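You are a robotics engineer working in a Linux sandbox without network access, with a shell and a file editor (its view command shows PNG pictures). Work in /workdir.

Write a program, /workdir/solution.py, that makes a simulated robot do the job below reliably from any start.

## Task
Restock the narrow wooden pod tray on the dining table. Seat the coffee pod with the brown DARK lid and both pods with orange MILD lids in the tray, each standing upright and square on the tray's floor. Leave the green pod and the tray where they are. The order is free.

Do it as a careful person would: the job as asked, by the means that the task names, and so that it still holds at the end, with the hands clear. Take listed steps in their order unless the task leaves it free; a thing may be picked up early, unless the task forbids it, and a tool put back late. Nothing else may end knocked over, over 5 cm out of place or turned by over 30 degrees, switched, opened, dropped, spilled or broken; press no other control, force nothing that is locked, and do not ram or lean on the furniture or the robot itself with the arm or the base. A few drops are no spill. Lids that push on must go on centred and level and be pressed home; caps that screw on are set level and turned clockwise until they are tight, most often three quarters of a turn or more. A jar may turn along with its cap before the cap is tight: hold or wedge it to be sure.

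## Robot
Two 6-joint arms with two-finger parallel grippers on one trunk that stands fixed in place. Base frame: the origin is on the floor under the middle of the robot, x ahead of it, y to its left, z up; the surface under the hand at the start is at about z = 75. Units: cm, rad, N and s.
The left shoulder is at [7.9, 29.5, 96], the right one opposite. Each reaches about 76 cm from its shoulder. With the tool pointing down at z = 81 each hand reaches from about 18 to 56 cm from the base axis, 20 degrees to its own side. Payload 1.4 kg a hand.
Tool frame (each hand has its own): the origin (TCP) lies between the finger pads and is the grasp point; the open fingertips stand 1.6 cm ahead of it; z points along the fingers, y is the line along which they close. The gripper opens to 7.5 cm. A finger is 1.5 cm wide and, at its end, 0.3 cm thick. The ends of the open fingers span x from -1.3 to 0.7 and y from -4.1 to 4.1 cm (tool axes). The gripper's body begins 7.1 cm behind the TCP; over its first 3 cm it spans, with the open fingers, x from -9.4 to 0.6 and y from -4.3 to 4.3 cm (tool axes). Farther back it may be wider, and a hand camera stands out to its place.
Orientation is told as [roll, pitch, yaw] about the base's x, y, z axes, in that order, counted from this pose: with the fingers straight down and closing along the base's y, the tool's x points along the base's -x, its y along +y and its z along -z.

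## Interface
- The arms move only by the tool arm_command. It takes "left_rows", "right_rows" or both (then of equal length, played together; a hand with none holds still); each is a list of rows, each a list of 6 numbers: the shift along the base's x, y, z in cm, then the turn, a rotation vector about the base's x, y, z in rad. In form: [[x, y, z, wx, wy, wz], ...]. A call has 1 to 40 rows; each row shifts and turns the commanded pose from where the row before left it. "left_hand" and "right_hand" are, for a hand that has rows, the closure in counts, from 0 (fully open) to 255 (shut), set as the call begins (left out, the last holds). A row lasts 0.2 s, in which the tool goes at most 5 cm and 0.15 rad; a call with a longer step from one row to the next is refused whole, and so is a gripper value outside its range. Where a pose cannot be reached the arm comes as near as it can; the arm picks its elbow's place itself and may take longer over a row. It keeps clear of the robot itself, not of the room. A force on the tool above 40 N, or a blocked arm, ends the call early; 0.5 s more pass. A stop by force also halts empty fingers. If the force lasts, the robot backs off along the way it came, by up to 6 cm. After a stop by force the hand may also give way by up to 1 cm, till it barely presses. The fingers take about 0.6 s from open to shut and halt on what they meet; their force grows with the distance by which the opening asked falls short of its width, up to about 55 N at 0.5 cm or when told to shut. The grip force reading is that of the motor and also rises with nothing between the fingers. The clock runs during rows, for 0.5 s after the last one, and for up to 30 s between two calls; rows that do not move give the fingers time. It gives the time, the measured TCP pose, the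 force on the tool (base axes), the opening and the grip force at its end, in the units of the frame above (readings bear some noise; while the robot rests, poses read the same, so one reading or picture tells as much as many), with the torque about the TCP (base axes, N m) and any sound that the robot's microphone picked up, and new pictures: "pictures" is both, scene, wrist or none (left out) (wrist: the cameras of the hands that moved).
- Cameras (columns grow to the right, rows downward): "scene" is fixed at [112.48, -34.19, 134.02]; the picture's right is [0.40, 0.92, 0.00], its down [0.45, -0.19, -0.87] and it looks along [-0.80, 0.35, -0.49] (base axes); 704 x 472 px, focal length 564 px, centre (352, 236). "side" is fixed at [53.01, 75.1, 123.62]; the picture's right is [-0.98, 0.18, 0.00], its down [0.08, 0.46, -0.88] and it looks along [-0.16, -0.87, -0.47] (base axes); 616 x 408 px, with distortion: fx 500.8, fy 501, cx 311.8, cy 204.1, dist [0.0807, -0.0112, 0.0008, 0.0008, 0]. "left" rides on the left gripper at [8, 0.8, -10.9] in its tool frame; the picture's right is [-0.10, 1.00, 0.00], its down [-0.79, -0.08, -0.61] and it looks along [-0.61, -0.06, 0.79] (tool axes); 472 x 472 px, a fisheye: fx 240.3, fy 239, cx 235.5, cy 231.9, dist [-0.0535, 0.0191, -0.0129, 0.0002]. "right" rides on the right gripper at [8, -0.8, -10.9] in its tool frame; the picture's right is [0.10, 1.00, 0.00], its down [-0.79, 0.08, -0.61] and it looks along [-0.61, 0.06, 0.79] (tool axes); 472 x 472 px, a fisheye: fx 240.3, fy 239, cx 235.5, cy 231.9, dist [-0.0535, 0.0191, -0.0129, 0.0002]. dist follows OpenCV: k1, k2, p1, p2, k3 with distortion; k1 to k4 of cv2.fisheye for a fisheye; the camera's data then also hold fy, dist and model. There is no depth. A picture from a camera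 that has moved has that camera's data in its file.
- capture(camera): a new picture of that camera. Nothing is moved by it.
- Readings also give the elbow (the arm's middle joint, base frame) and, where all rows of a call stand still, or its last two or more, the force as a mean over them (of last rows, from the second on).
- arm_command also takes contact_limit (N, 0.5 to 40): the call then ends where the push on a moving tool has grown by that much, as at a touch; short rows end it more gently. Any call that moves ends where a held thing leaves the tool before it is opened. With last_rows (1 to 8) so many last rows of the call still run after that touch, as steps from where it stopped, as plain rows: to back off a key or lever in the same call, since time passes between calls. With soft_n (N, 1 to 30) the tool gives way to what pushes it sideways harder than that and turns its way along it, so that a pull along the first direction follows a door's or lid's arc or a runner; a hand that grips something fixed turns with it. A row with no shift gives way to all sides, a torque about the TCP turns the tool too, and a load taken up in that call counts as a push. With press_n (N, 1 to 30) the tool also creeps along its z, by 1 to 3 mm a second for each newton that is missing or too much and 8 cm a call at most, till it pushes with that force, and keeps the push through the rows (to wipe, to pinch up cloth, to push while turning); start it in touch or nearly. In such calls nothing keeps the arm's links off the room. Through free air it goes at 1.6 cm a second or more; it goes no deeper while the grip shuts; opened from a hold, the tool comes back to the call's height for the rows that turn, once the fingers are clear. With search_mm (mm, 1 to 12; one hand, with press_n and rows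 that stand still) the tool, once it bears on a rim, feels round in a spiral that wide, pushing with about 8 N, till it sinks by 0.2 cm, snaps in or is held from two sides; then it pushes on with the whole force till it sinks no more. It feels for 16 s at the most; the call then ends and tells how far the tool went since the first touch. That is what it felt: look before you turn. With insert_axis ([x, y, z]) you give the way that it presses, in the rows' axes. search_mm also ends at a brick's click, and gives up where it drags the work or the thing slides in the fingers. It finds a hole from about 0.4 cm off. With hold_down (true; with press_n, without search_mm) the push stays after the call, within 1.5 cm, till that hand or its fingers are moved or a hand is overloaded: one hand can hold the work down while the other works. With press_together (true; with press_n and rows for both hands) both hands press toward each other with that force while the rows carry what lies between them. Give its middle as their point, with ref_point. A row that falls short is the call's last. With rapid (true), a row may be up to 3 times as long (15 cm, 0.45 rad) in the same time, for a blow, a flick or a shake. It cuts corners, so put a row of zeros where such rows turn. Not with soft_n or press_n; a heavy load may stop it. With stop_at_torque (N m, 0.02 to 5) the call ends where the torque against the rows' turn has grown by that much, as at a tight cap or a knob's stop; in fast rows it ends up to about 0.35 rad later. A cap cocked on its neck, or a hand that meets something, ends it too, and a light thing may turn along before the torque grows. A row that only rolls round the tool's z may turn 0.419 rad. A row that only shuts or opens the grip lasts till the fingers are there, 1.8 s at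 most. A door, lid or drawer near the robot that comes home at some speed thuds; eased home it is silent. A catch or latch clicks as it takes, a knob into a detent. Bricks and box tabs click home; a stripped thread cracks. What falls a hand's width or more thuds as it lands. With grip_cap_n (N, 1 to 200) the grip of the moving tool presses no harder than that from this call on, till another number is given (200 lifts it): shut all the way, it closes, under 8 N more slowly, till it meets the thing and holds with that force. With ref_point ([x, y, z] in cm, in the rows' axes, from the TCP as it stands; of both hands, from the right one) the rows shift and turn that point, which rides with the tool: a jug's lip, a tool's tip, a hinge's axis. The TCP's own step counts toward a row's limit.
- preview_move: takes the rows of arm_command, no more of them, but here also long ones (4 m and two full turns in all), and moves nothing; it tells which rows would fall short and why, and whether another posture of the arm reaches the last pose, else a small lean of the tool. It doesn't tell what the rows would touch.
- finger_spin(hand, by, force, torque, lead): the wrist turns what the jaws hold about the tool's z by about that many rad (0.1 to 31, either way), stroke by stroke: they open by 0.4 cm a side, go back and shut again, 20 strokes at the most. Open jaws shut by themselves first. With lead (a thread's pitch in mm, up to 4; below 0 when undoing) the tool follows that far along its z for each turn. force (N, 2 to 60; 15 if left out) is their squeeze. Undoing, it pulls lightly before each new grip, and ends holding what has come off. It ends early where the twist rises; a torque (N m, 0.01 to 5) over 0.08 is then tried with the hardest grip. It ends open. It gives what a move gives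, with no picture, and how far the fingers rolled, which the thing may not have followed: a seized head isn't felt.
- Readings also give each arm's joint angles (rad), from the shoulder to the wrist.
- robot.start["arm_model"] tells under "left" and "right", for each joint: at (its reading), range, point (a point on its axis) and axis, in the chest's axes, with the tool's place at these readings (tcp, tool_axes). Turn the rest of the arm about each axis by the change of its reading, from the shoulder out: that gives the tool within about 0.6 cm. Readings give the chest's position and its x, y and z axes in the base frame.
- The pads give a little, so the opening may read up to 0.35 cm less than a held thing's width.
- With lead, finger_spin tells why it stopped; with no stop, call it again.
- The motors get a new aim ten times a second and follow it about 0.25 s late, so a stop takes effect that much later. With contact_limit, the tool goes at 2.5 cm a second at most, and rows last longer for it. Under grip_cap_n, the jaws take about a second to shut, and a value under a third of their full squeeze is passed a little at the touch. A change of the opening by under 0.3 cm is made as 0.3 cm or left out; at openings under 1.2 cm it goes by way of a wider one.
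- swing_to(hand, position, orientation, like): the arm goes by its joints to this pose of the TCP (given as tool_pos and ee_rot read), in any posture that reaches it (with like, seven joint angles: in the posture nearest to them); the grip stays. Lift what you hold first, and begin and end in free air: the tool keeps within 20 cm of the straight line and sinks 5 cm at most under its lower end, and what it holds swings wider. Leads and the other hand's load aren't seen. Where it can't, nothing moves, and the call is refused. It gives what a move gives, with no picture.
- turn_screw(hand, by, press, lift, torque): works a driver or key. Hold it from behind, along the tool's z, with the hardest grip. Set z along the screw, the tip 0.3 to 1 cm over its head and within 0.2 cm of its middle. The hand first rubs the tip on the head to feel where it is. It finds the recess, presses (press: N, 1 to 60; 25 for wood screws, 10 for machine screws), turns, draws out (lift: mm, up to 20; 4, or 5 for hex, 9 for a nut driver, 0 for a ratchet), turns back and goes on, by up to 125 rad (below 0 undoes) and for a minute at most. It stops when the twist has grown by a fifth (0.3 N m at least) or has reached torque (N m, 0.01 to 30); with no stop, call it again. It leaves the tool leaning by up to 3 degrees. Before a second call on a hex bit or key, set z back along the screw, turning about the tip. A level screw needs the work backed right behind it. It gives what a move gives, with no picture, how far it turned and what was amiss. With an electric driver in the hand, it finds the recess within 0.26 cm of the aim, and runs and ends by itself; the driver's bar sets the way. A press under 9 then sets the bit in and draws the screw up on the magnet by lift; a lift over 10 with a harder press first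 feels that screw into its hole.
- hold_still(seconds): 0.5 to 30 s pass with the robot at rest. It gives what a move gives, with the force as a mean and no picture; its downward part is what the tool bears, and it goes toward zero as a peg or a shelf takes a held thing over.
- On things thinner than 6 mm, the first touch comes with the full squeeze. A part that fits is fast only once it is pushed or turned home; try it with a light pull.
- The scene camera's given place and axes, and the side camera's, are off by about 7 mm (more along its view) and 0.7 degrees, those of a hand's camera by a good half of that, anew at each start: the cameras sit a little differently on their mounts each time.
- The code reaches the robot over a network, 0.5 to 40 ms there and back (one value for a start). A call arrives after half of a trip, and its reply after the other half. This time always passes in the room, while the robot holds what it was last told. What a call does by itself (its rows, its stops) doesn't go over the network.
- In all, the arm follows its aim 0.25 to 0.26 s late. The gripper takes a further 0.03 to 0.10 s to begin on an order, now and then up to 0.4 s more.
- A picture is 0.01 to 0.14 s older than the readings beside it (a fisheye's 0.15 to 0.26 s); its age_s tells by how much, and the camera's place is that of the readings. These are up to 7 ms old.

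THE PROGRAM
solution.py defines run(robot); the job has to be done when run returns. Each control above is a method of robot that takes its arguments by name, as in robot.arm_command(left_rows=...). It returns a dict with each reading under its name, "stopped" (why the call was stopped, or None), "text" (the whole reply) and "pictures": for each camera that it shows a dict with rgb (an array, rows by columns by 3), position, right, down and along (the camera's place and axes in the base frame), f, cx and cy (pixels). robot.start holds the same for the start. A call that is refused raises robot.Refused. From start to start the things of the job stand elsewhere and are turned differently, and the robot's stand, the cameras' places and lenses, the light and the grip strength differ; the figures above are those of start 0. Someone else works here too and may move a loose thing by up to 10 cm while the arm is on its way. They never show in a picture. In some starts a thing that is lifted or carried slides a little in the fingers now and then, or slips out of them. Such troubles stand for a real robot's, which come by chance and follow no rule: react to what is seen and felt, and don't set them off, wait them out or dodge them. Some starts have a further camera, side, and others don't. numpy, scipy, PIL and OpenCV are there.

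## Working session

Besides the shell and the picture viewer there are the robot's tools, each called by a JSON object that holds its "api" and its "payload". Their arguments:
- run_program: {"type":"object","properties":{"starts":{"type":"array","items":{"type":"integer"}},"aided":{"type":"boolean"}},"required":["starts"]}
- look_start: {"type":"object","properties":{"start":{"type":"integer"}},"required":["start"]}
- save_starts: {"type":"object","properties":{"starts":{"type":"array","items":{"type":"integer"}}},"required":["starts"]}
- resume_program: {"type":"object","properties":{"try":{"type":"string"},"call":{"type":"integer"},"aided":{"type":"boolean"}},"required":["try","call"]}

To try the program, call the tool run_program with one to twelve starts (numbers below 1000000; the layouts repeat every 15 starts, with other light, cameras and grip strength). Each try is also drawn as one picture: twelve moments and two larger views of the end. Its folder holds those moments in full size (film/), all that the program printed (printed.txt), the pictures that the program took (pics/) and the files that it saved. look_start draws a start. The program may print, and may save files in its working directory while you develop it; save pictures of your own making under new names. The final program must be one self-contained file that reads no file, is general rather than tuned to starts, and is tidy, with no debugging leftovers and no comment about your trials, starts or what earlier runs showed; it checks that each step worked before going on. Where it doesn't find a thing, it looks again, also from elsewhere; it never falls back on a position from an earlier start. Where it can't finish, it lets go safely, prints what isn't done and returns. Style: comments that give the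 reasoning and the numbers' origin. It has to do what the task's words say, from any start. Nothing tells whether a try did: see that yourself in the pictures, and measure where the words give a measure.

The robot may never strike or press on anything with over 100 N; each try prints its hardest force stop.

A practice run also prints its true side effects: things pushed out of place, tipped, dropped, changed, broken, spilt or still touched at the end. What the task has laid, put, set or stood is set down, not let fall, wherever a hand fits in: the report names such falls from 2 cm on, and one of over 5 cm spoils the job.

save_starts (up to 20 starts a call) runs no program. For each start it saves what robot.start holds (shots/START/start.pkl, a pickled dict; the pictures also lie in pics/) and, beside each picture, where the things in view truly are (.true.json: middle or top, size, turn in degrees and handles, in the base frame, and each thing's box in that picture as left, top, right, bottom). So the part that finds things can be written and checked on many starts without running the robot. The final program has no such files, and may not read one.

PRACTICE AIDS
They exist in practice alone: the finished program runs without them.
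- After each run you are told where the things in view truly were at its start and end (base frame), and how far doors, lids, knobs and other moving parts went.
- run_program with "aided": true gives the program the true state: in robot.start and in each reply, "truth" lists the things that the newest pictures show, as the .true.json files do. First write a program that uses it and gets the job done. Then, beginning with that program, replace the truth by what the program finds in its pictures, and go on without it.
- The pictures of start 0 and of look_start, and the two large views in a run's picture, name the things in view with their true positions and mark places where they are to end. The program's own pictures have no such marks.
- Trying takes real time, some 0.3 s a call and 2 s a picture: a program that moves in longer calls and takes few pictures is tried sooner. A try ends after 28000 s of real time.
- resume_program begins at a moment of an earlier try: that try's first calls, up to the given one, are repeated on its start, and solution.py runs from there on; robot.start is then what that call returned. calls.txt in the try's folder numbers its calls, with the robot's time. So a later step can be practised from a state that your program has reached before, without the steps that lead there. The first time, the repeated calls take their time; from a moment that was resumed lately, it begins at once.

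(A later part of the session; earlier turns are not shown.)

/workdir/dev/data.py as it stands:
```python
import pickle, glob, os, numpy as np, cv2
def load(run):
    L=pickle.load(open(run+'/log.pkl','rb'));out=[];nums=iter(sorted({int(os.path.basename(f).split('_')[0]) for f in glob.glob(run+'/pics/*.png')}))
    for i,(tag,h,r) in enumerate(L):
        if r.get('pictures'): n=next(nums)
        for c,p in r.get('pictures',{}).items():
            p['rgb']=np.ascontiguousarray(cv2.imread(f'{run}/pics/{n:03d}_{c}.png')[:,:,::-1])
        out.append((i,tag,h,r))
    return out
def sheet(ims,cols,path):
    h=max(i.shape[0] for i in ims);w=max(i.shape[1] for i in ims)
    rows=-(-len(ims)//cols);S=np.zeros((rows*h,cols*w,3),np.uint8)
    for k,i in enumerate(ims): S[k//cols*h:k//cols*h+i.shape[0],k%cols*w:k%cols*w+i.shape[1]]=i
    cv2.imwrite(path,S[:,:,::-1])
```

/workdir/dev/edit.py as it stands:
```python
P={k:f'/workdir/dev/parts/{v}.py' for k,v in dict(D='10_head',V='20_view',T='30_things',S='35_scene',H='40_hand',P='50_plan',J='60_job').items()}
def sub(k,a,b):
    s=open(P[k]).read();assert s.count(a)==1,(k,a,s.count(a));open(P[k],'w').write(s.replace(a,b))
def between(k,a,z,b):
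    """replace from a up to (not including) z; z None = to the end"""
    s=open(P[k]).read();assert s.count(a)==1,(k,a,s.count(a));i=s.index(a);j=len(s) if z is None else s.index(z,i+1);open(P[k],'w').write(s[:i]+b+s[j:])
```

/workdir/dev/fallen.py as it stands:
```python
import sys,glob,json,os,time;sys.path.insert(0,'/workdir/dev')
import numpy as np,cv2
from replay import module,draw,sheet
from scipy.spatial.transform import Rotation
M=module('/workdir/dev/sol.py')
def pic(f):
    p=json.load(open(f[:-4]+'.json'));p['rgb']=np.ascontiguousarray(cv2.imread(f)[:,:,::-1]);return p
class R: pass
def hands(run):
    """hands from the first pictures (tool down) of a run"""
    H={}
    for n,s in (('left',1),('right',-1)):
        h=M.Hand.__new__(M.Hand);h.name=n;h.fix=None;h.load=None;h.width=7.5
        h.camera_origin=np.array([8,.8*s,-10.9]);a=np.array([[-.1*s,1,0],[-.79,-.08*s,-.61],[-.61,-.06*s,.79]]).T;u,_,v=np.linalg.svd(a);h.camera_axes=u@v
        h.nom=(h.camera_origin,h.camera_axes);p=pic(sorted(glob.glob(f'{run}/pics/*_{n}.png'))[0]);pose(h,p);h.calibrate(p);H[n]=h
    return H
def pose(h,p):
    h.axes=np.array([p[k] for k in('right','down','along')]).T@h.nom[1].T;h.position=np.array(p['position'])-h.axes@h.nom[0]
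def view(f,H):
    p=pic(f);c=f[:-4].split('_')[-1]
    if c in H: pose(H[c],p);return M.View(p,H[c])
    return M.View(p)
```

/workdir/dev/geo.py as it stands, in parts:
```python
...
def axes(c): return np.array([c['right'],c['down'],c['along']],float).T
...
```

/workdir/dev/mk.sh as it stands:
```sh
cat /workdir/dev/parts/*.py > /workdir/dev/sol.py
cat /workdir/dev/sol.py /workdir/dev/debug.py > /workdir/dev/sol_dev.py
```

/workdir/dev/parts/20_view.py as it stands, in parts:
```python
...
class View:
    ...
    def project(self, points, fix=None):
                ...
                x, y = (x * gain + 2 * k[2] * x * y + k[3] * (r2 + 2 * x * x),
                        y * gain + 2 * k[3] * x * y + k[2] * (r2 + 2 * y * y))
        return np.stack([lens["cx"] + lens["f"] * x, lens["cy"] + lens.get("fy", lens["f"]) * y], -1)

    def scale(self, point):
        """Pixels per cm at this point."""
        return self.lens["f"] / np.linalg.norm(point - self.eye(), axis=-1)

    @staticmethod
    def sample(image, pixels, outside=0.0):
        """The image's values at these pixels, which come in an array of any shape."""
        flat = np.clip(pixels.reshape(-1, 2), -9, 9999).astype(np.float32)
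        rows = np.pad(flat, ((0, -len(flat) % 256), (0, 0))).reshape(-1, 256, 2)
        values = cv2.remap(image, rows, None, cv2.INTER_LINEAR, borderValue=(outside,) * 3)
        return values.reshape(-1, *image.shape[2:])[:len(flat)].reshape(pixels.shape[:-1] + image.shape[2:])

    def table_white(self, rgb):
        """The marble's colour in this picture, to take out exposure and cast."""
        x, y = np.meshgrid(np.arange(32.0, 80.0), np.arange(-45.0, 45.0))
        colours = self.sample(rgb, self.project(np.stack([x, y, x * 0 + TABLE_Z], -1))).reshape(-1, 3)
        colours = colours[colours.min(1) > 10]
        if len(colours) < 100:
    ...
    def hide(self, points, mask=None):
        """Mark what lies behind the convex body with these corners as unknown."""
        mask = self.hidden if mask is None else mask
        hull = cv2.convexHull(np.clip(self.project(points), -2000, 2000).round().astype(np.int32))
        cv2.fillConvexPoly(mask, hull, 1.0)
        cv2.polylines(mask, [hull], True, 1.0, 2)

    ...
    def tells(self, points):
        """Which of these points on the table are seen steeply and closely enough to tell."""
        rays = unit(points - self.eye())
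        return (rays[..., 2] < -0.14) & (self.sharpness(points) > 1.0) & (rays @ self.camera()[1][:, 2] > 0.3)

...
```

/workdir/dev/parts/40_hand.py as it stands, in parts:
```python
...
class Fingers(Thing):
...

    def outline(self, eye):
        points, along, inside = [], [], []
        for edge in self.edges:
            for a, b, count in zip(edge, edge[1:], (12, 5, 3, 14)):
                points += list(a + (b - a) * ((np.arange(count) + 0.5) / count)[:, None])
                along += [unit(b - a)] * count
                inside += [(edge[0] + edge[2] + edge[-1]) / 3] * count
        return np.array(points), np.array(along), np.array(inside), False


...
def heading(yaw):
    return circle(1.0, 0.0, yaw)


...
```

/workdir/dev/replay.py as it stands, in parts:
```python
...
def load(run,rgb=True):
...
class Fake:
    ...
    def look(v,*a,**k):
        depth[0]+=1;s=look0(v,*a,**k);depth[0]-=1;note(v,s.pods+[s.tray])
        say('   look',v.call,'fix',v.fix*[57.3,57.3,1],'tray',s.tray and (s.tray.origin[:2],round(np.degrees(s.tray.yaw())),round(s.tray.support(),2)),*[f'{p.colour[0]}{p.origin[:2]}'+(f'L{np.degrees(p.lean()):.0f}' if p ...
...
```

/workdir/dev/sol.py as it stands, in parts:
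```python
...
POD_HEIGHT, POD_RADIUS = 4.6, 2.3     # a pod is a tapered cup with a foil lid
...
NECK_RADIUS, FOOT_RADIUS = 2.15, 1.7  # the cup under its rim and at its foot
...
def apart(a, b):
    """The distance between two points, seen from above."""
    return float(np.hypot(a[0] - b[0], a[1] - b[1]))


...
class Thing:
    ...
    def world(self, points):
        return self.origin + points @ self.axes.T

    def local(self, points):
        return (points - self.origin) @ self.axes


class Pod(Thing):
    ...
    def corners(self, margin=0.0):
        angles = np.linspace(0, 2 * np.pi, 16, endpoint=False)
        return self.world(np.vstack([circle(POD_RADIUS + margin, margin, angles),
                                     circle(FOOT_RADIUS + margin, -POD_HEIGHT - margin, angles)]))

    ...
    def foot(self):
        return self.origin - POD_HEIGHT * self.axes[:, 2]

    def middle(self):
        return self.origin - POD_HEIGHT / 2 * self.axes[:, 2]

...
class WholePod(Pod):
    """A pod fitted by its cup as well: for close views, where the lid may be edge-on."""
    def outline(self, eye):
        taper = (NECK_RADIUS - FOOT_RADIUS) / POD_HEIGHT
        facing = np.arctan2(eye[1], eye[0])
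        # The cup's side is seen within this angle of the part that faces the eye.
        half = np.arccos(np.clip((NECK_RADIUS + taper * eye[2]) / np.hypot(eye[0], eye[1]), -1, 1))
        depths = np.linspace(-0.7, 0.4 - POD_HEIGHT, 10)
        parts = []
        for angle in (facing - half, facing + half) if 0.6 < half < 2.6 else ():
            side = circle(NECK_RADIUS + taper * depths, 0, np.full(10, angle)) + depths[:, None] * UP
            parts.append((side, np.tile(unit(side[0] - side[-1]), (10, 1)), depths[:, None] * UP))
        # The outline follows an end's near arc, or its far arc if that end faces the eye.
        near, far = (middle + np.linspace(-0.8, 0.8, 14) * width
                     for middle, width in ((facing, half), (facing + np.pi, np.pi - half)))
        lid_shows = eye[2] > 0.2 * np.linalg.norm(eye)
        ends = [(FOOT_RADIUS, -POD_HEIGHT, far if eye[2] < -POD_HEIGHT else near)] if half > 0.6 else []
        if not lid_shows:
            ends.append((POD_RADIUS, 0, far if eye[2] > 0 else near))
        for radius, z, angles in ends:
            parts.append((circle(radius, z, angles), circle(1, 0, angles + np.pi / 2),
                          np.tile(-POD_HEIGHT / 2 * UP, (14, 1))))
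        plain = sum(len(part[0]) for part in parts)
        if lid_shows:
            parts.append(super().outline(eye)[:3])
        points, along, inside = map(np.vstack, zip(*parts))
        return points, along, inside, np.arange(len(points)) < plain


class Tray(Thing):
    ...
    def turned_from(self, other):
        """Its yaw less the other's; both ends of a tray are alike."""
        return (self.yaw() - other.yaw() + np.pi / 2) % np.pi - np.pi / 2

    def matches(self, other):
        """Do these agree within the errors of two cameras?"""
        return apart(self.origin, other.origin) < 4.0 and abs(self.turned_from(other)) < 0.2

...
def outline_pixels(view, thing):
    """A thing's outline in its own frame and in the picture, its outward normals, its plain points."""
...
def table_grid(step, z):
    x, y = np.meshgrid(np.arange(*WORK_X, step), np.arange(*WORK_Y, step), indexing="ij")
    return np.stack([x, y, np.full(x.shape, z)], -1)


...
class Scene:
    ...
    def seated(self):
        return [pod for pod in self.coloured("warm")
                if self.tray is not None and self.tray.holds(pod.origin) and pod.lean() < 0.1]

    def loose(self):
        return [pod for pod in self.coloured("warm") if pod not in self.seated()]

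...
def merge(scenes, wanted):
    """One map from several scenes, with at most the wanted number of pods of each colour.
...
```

View /workdir/dev/m0.png

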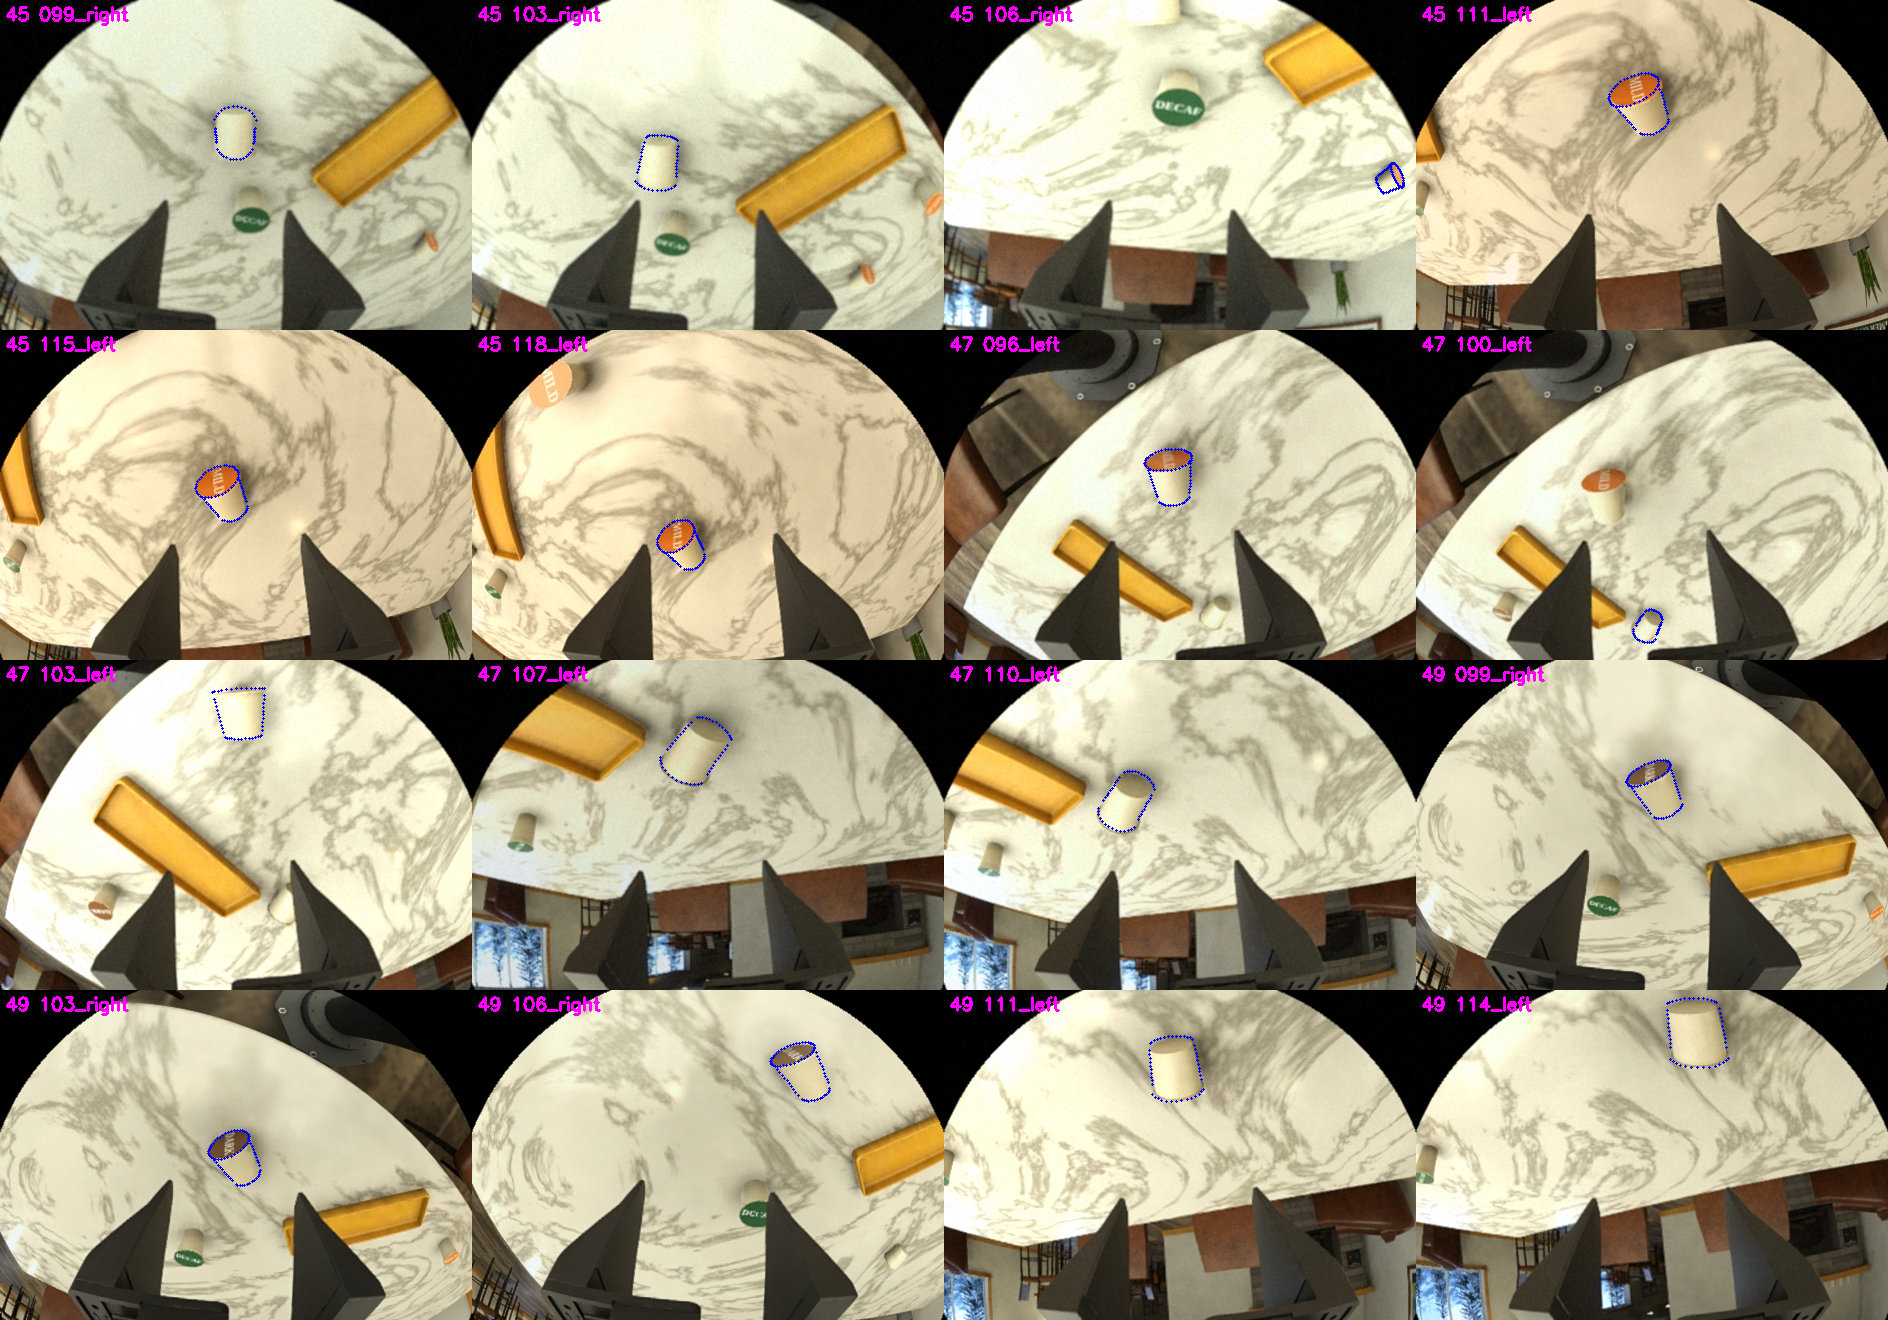

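```bash
cd /workdir; cp -r dev/parts dev/parts_007; cat > /tmp/e.py <<'E'
import sys;sys.path.insert(0,'dev')
from edit import *
between('T','        lid_shows = eye[2] > 0.2','        for radius, z, angles in ends','''        lid_shows = self.shows_lid(eye)
        ends = [(FOOT_RADIUS, -POD_HEIGHT, far if eye[2] < -POD_HEIGHT else near)] if half > 0.6 else []
        if eye[2] + POD_HEIGHT < -0.2 * np.linalg.norm(eye):
            ends.append((FOOT_RADIUS, -POD_HEIGHT, near))       # the foot shows all round
        if not lid_shows:
            ends.append((POD_RADIUS, 0, far if eye[2] > 0 else near))
''')
sub('T','''    def outline(self, eye):
        taper =''','''    @staticmethod
    def shows_lid(eye):
        return eye[2] > 0.2 * np.linalg.norm(eye)

    def outline(self, eye):
        taper =''')
E
python3 /tmp/e.py; sh dev/mk.sh; cat > dev/f3.py <<'E'
from fallen import *
from fallen import M
from replay import load
UP,circle,unit,turn,ramp=M.UP,M.circle,M.unit,M.turn,M.ramp
LYING=1.44
RESTS=[np.eye(3),turn([np.pi,0,0])]+[turn(LYING*M.heading(a)) for a in np.radians(np.arange(0,360,15))]
K=float(os.environ.get('K',.012));WA=float(os.environ.get('WA',.5));WL=float(os.environ.get('WL',.5));CH=float(os.environ.get('CH',.25))
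def grain(view):
    c=view.colour;light=np.log(c.mean(-1)+.1);tint=(c[...,0]-c[...,2])/(c[...,0]+.1)
    gy,gx=np.gradient(np.dstack([light,tint]),axis=(0,1))
    xx,yy,xy=(gx*gx).sum(-1),(gy*gy).sum(-1),(gx*gy).sum(-1)
    s=(1-cv2.dilate(view.hidden,np.ones((5,5))))/(xx+yy+K**2)
    return np.dstack([(xx-yy)*s,2*xy*s]).astype(np.float32)
def across(view,px,n):
    g=view.sample(view.grain,px);return g[...,0]*(n[...,0]**2-n[...,1]**2)+g[...,1]*2*n[...,0]*n[...,1]
def resting(place,axes):
    pod=M.WholePod(np.r_[place[:2],0]+2.3*axes[:,2],'warm',axes);pod.origin[2]+=75-pod.corners()[:,2].min();return pod
def match(view,pod,reach):
    steps=np.arange(-reach,reach+.1,.2);sh=np.stack(np.meshgrid(steps,steps,0.),-1).reshape(-1,3)
    mid=pod.middle();slide=(view.project(mid+sh)-view.project(mid))[:,None]
    pts,px,nn,plain=M.outline_pixels(view,pod)
    w=np.linalg.norm(np.gradient(px,axis=0),axis=1).clip(0,.4*view.scale(mid));w/=w.sum()
    score=across(view,px+slide,nn)@w
    eye=pod.local(view.eye());fa=np.arctan2(eye[1],eye[0]);side=np.hypot(*unit(eye)[:2])
    a,z=np.meshgrid(fa+np.array([-.7,-.25,.25,.7]),np.linspace(-1,-3.8,5))
    p=view.project(pod.world(circle(1.95,0,a.ravel())+z.reshape(-1,1)*UP));d=unit(view.project(pod.origin)-view.project(pod.foot()))
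    score-=side*(WA*np.maximum(across(view,p+slide,d),0).mean(1)+(1-view.sample(view.maps['table'],p+slide)).mean(1)*0+np.maximum(view.sample(view.maps['warm'],p+slide),view.sample(view.hidden,p+slide,1.)*0).mean(1))
    if pod.shows_lid(eye):
        p=view.project(pod.world(circle(1.7,0,np.linspace(0,2*np.pi,12,endpoint=False))))
        score+=WL*(view.sample(view.maps['warm'],p+slide).mean(1)-.5)
    score-=.04*np.linalg.norm(sh,axis=1)
    k=score.argmax();return score[k],sh[k]
def into(scene,tray,p):
    if scene.tray is None or tray is None or not tray.matches(scene.tray): return p,np.eye(3)
    R=turn(scene.tray.turned_from(tray)*UP);return scene.tray.origin+(p-tray.origin)@R.T,R
def sees(view,p):
    return view.tells(p)*(view.sample(cv2.dilate(view.hidden,np.ones((15,15))),view.project(p),1.)<.1)*np.maximum(view.scale(p)-3,0)
def search(world,scenes,N=20):
    spots=M.table_grid(.7,77.1).reshape(-1,3);shape=M.table_grid(.7,0).shape[:2];n=circle(1,0,np.linspace(0,2*np.pi,24,endpoint=False))[:,:2]
    tot=np.zeros(len(spots))
    for s in scenes:
        v=s.view
        for p in s.pods:
            if p.colour=='green' or p in s.seated(): v.hide(p.corners(.2))
        v.grain=grain(v);P,_=into(s,world.tray,spots);px=v.project(P);sc=v.scale(P)
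        ring=np.max([across(v,px[:,None]+r*sc[:,None,None]*n,n) for r in np.arange(1.8,3.1,.2)],0).mean(1)
        w=sees(v,P);ring=cv2.dilate(ring.reshape(shape),np.ones((3,3))).ravel()
        if w.any(): tot+=w*(ring-np.median(ring[w>0]))
    places=[p.middle() for p in world.loose()]
    for _ in range(N):
        k=tot.argmax();places.append(spots[k]);tot[np.linalg.norm(spots-spots[k],axis=1)<2.5]=-99
    out=[]
    for rank,c in enumerate(places):
        ev=np.zeros(len(RESTS));sh=np.zeros((len(RESTS),3));W=0;det=[]
        for s in scenes:
            P,R=into(s,world.tray,c);w=sees(s.view,P[None])[0]
            if w<=0: continue
            r=[match(s.view,resting(P,R@A),2.) for A in RESTS];sc=np.array([x[0] for x in r]);det.append((w+3,sc))
            ev+=w*(sc-CH);sh+=w*np.array([x[1] for x in r])@R;W+=w
        if W==0: continue
        k=ev.argmax();far=[j for j in range(len(RESTS)) if RESTS[j][:,2]@RESTS[k][:,2]<.8]
        out.append((ev[k]/np.sqrt(W+4),rank,resting(c+sh[k]/W,RESTS[k]),k,ev[far].max()/np.sqrt(W+4),[(round(w),round(s[k],2)) for w,s in det]))
    out.sort(key=lambda o:-o[0]);keep=[]
    for o in out:
        if all(M.apart(o[2].middle(),q[2].middle())>4.5 for q in keep): keep.append(o)
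    return keep
def sets():
    for run,pts in (('runs/010_start30',[(49.9,-14.1),(45.5,19.3),(71.4,27.1)]),('runs/010_start44',[(50.4,-28.7),(43.9,15.8),(61.6,19.3)]),('runs/007_start44',[])):
        H=hands(run);F=sorted(glob.glob(run+'/pics/*.png'))[-25:];
        while 'scene' not in F[0]: F=F[1:]
        F=[f for f in F if 'left' in f or 'right' in f]+[next(f for f in F if c in f) for c in('scene','side')]
        yield run,[view(f,H) for f in F],pts
    for run in sorted(glob.glob('/workdir/runs/011_*')):
        L=load(run,False);H=hands(run)
        last=max(i for i,(n,k,r) in enumerate(L) if k.get('camera')=='scene')
        T={tuple(t['centre']):t['tilt'] for n,k,r in L[last:] for t in r.get('truth',[]) if 'coffee' in t['name'] and t['tilt']>20 and t['centre'][2]>70}
        yield run,[view(r['pictures'][k['camera']]['file'],H) for n,k,r in L[last:] if k.get('camera') in('scene','side')],list(T)
if __name__=='__main__':
    for run,V,pts in sets():
        S=[M.look(v) for v in V];W=M.merge(S,M.WANTED);t=time.time();o=search(W,S)
        print(run[-11:],len(V),'loose',[p.origin[:2].round().tolist() for p in W.loose()],'true',[q[:2] for q in pts],f'{time.time()-t:.0f}s')
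        for a,r,p,k,b,det in o[:5]:
            d=[M.apart(p.middle(),q) for q in pts]+[99]
            print('   ','T%d %.1f'%(np.argmin(d),min(d)) if min(d)<3.5 else 'x     ',f'{a:.2f} ({b:.2f}) rank {r} pose {k}',p.middle()[:2].round(1),*[f'{w}:{s:.2f}' for w,s in det])
E
OMP_NUM_THREADS=1 python3 dev/f3.py
```

```text
010_start30 11 loose [] true [(49.9, -14.1), (45.5, 19.3), (71.4, 27.1)] 12s
    T1 2.2 1.59 (-0.04) rank 0 pose 7 [43.4 19.8] 3:0.48 7:0.61 5:0.54 6:0.50 4:0.50 6:0.61 7:0.89 4:0.78
    T0 1.0 1.39 (-0.38) rank 5 pose 10 [ 50.7 -13.5] 3:0.53 7:0.54 4:0.46 8:0.81 5:0.98
    T2 2.5 0.77 (0.05) rank 7 pose 1 [69.5 28.6] 9:0.33 4:0.23 5:0.51 3:0.36 8:0.62 4:0.60
    x      -0.38 (-0.46) rank 18 pose 1 [35.8  6.1] 4:0.13 5:0.26 7:0.29 6:0.18 6:0.14 5:0.28 5:0.20 4:-0.03 7:0.10 4:-0.23
    x      -0.39 (-0.68) rank 11 pose 1 [66.8 17.7] 9:0.15 4:0.08 5:0.14 5:0.02 9:0.21 5:0.11
010_start44 11 loose [] true [(50.4, -28.7), (43.9, 15.8), (61.6, 19.3)] 12s
    T1 0.3 1.67 (-0.08) rank 0 pose 7 [44.2 15.9] 11:0.57 4:0.31 7:0.61 5:0.45 6:0.59 4:0.47 6:0.93 8:0.52
    T2 0.9 1.33 (-0.19) rank 2 pose 8 [61.6 20.2] 7:0.49 4:0.53 6:0.55 5:0.52 4:0.38 6:0.59 7:0.78 7:0.51
    T0 1.7 1.27 (-0.02) rank 3 pose 8 [ 52.1 -28.8] 4:0.39 5:0.53 7:0.50 4:0.39 6:0.55 7:0.67 6:0.85
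    x      0.03 (-0.09) rank 9 pose 22 [45.7 -1.7] 7:0.41 4:0.06 4:0.41 6:0.34 6:0.02 5:0.41 6:0.01 6:0.20 6:0.39
    x      -0.35 (-0.51) rank 12 pose 25 [58.2 14. ] 7:0.24 6:0.24 5:0.36 4:-0.12 5:0.11 6:0.13 7:0.07
007_start44 11 loose [] true [] 10s
    x      0.28 (-0.11) rank 0 pose 9 [45.5 -2. ] 4:0.33 7:0.34 4:0.25 6:0.27 6:0.35 5:0.36 6:0.30 6:0.01 6:0.52
    x      0.07 (-0.39) rank 2 pose 9 [ 39.6 -35.6] 9:0.33 7:0.22 4:0.21 7:0.38 3:0.18 7:0.23 7:0.15
    x      -0.39 (-0.43) rank 3 pose 8 [ 33.1 -10. ] 9:0.32 5:0.46 7:0.28 7:0.29 4:-0.56 5:-0.30 6:-0.30
    x      -0.43 (-0.48) rank 14 pose 1 [ 42.6 -41.7] 8:0.08 7:0.16 3:-0.11 6:0.20 3:-0.10 6:0.18 8:0.23 5:0.13
    x      -0.46 (-0.50) rank 10 pose 5 [ 49.6 -35.7] 8:0.09 6:0.13 4:0.10 6:0.14 3:0.18 7:0.22 5:0.09
011_start45 2 loose [[38.0, 22.0]] true [(50.6, -16.1), (60.4, 26.9)] 3s
    x      0.88 (0.01) rank 0 pose 0 [37.6 21.9] 5:0.92 5:0.87
    T0 0.3 0.80 (0.10) rank 2 pose 9 [ 50.5 -15.9] 6:0.88 8:0.46
    x      0.29 (0.08) rank 18 pose 22 [ 27.7 -15. ] 7:0.46
    x      -0.03 (-0.20) rank 8 pose 20 [49.6 -9.2] 6:0.18 7:0.27
    x      -0.05 (-0.08) rank 5 pose 14 [41.6 -5.7] 5:0.15 7:0.27
011_start47 2 loose [[49.0, -19.0]] true [(39.8, 10.7), (63.6, 3.2)] 3s
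    x      1.24 (0.45) rank 0 pose 0 [ 48.9 -19. ] 5:0.82 7:0.96
    T1 2.2 1.17 (0.09) rank 2 pose 4 [64.4  5.2] 5:0.97 6:0.93
    T0 1.8 0.50 (0.10) rank 9 pose 18 [40.5 12.3] 4:0.57 5:0.69
    x      -0.08 (-0.11) rank 16 pose 11 [47.9  5.1] 5:0.10 6:0.26
    x      -0.12 (-0.16) rank 18 pose 22 [42.8  8.3] 5:-0.01 5:0.28
011_start49 2 loose [[35.0, 28.0]] true [(38.5, -21.4), (63.6, 14.6)] 3s
    T1 0.8 1.80 (0.07) rank 2 pose 7 [63.4 15.4] 6:0.99 9:0.94
    x      1.26 (0.23) rank 0 pose 0 [35.1 27.6] 5:0.88 7:0.94
    T0 0.2 0.87 (0.17) rank 4 pose 23 [ 38.6 -21.3] 7:0.66 6:0.70
    x      -0.05 (-0.23) rank 14 pose 16 [58.7 22.3] 6:0.12 9:0.28
    x      -0.13 (-0.30) rank 19 pose 15 [52. 11.] 6:0.07 8:0.28
011_start51 2 loose [[33.0, 12.0]] true [(50.5, 32.4)] 3s
    x      1.33 (0.23) rank 0 pose 0 [32.9 12.3] 5:0.97 6:1.02
    T0 0.9 0.68 (-0.04) rank 2 pose 3 [49.7 31.9] 6:0.47 7:0.61
    x      0.07 (0.03) rank 17 pose 21 [38.3 11.5] 5:0.14 6:0.42
    x      0.04 (-0.05) rank 8 pose 2 [42.  24.4] 6:0.22 7:0.31
    x      0.04 (-0.11) rank 10 pose 9 [29.1  9.7] 5:0.38 6:0.19
011_start52 2 loose [[46.0, 11.0], [26.0, 34.0]] true [(49.0, -8.0)] 3s
    x      1.26 (0.02) rank 0 pose 0 [45.7 11.2] 7:1.00 5:0.81
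    x      1.06 (0.21) rank 1 pose 0 [26.5 34.5] 5:1.03 5:1.01
    x      -0.11 (-0.38) rank 7 pose 15 [66.4 -1.2] 8:0.19 5:0.22
    x      -0.11 (-0.23) rank 11 pose 14 [43.9  6.9] 7:0.23 5:0.14
    x      -0.11 (-0.26) rank 18 pose 14 [38.8  3.6] 6:0.18 6:0.20
011_start54 2 loose [[37.0, -31.0], [48.0, 16.0]] true [(44.0, -2.0)] 3s
    x      1.49 (0.07) rank 0 pose 0 [ 36.8 -31. ] 6:0.93 9:0.85
    x      1.02 (0.26) rank 1 pose 0 [47.6 16.5] 7:0.82 5:0.77
    T0 1.8 0.59 (-0.07) rank 8 pose 1 [44.  -0.2] 6:0.56 6:0.53
    x      -0.01 (-0.40) rank 3 pose 2 [ 36.2 -25.7] 6:-0.04 8:0.38
    x      -0.07 (-0.20) rank 21 pose 14 [42.6  6. ] 6:0.21 6:0.22
```

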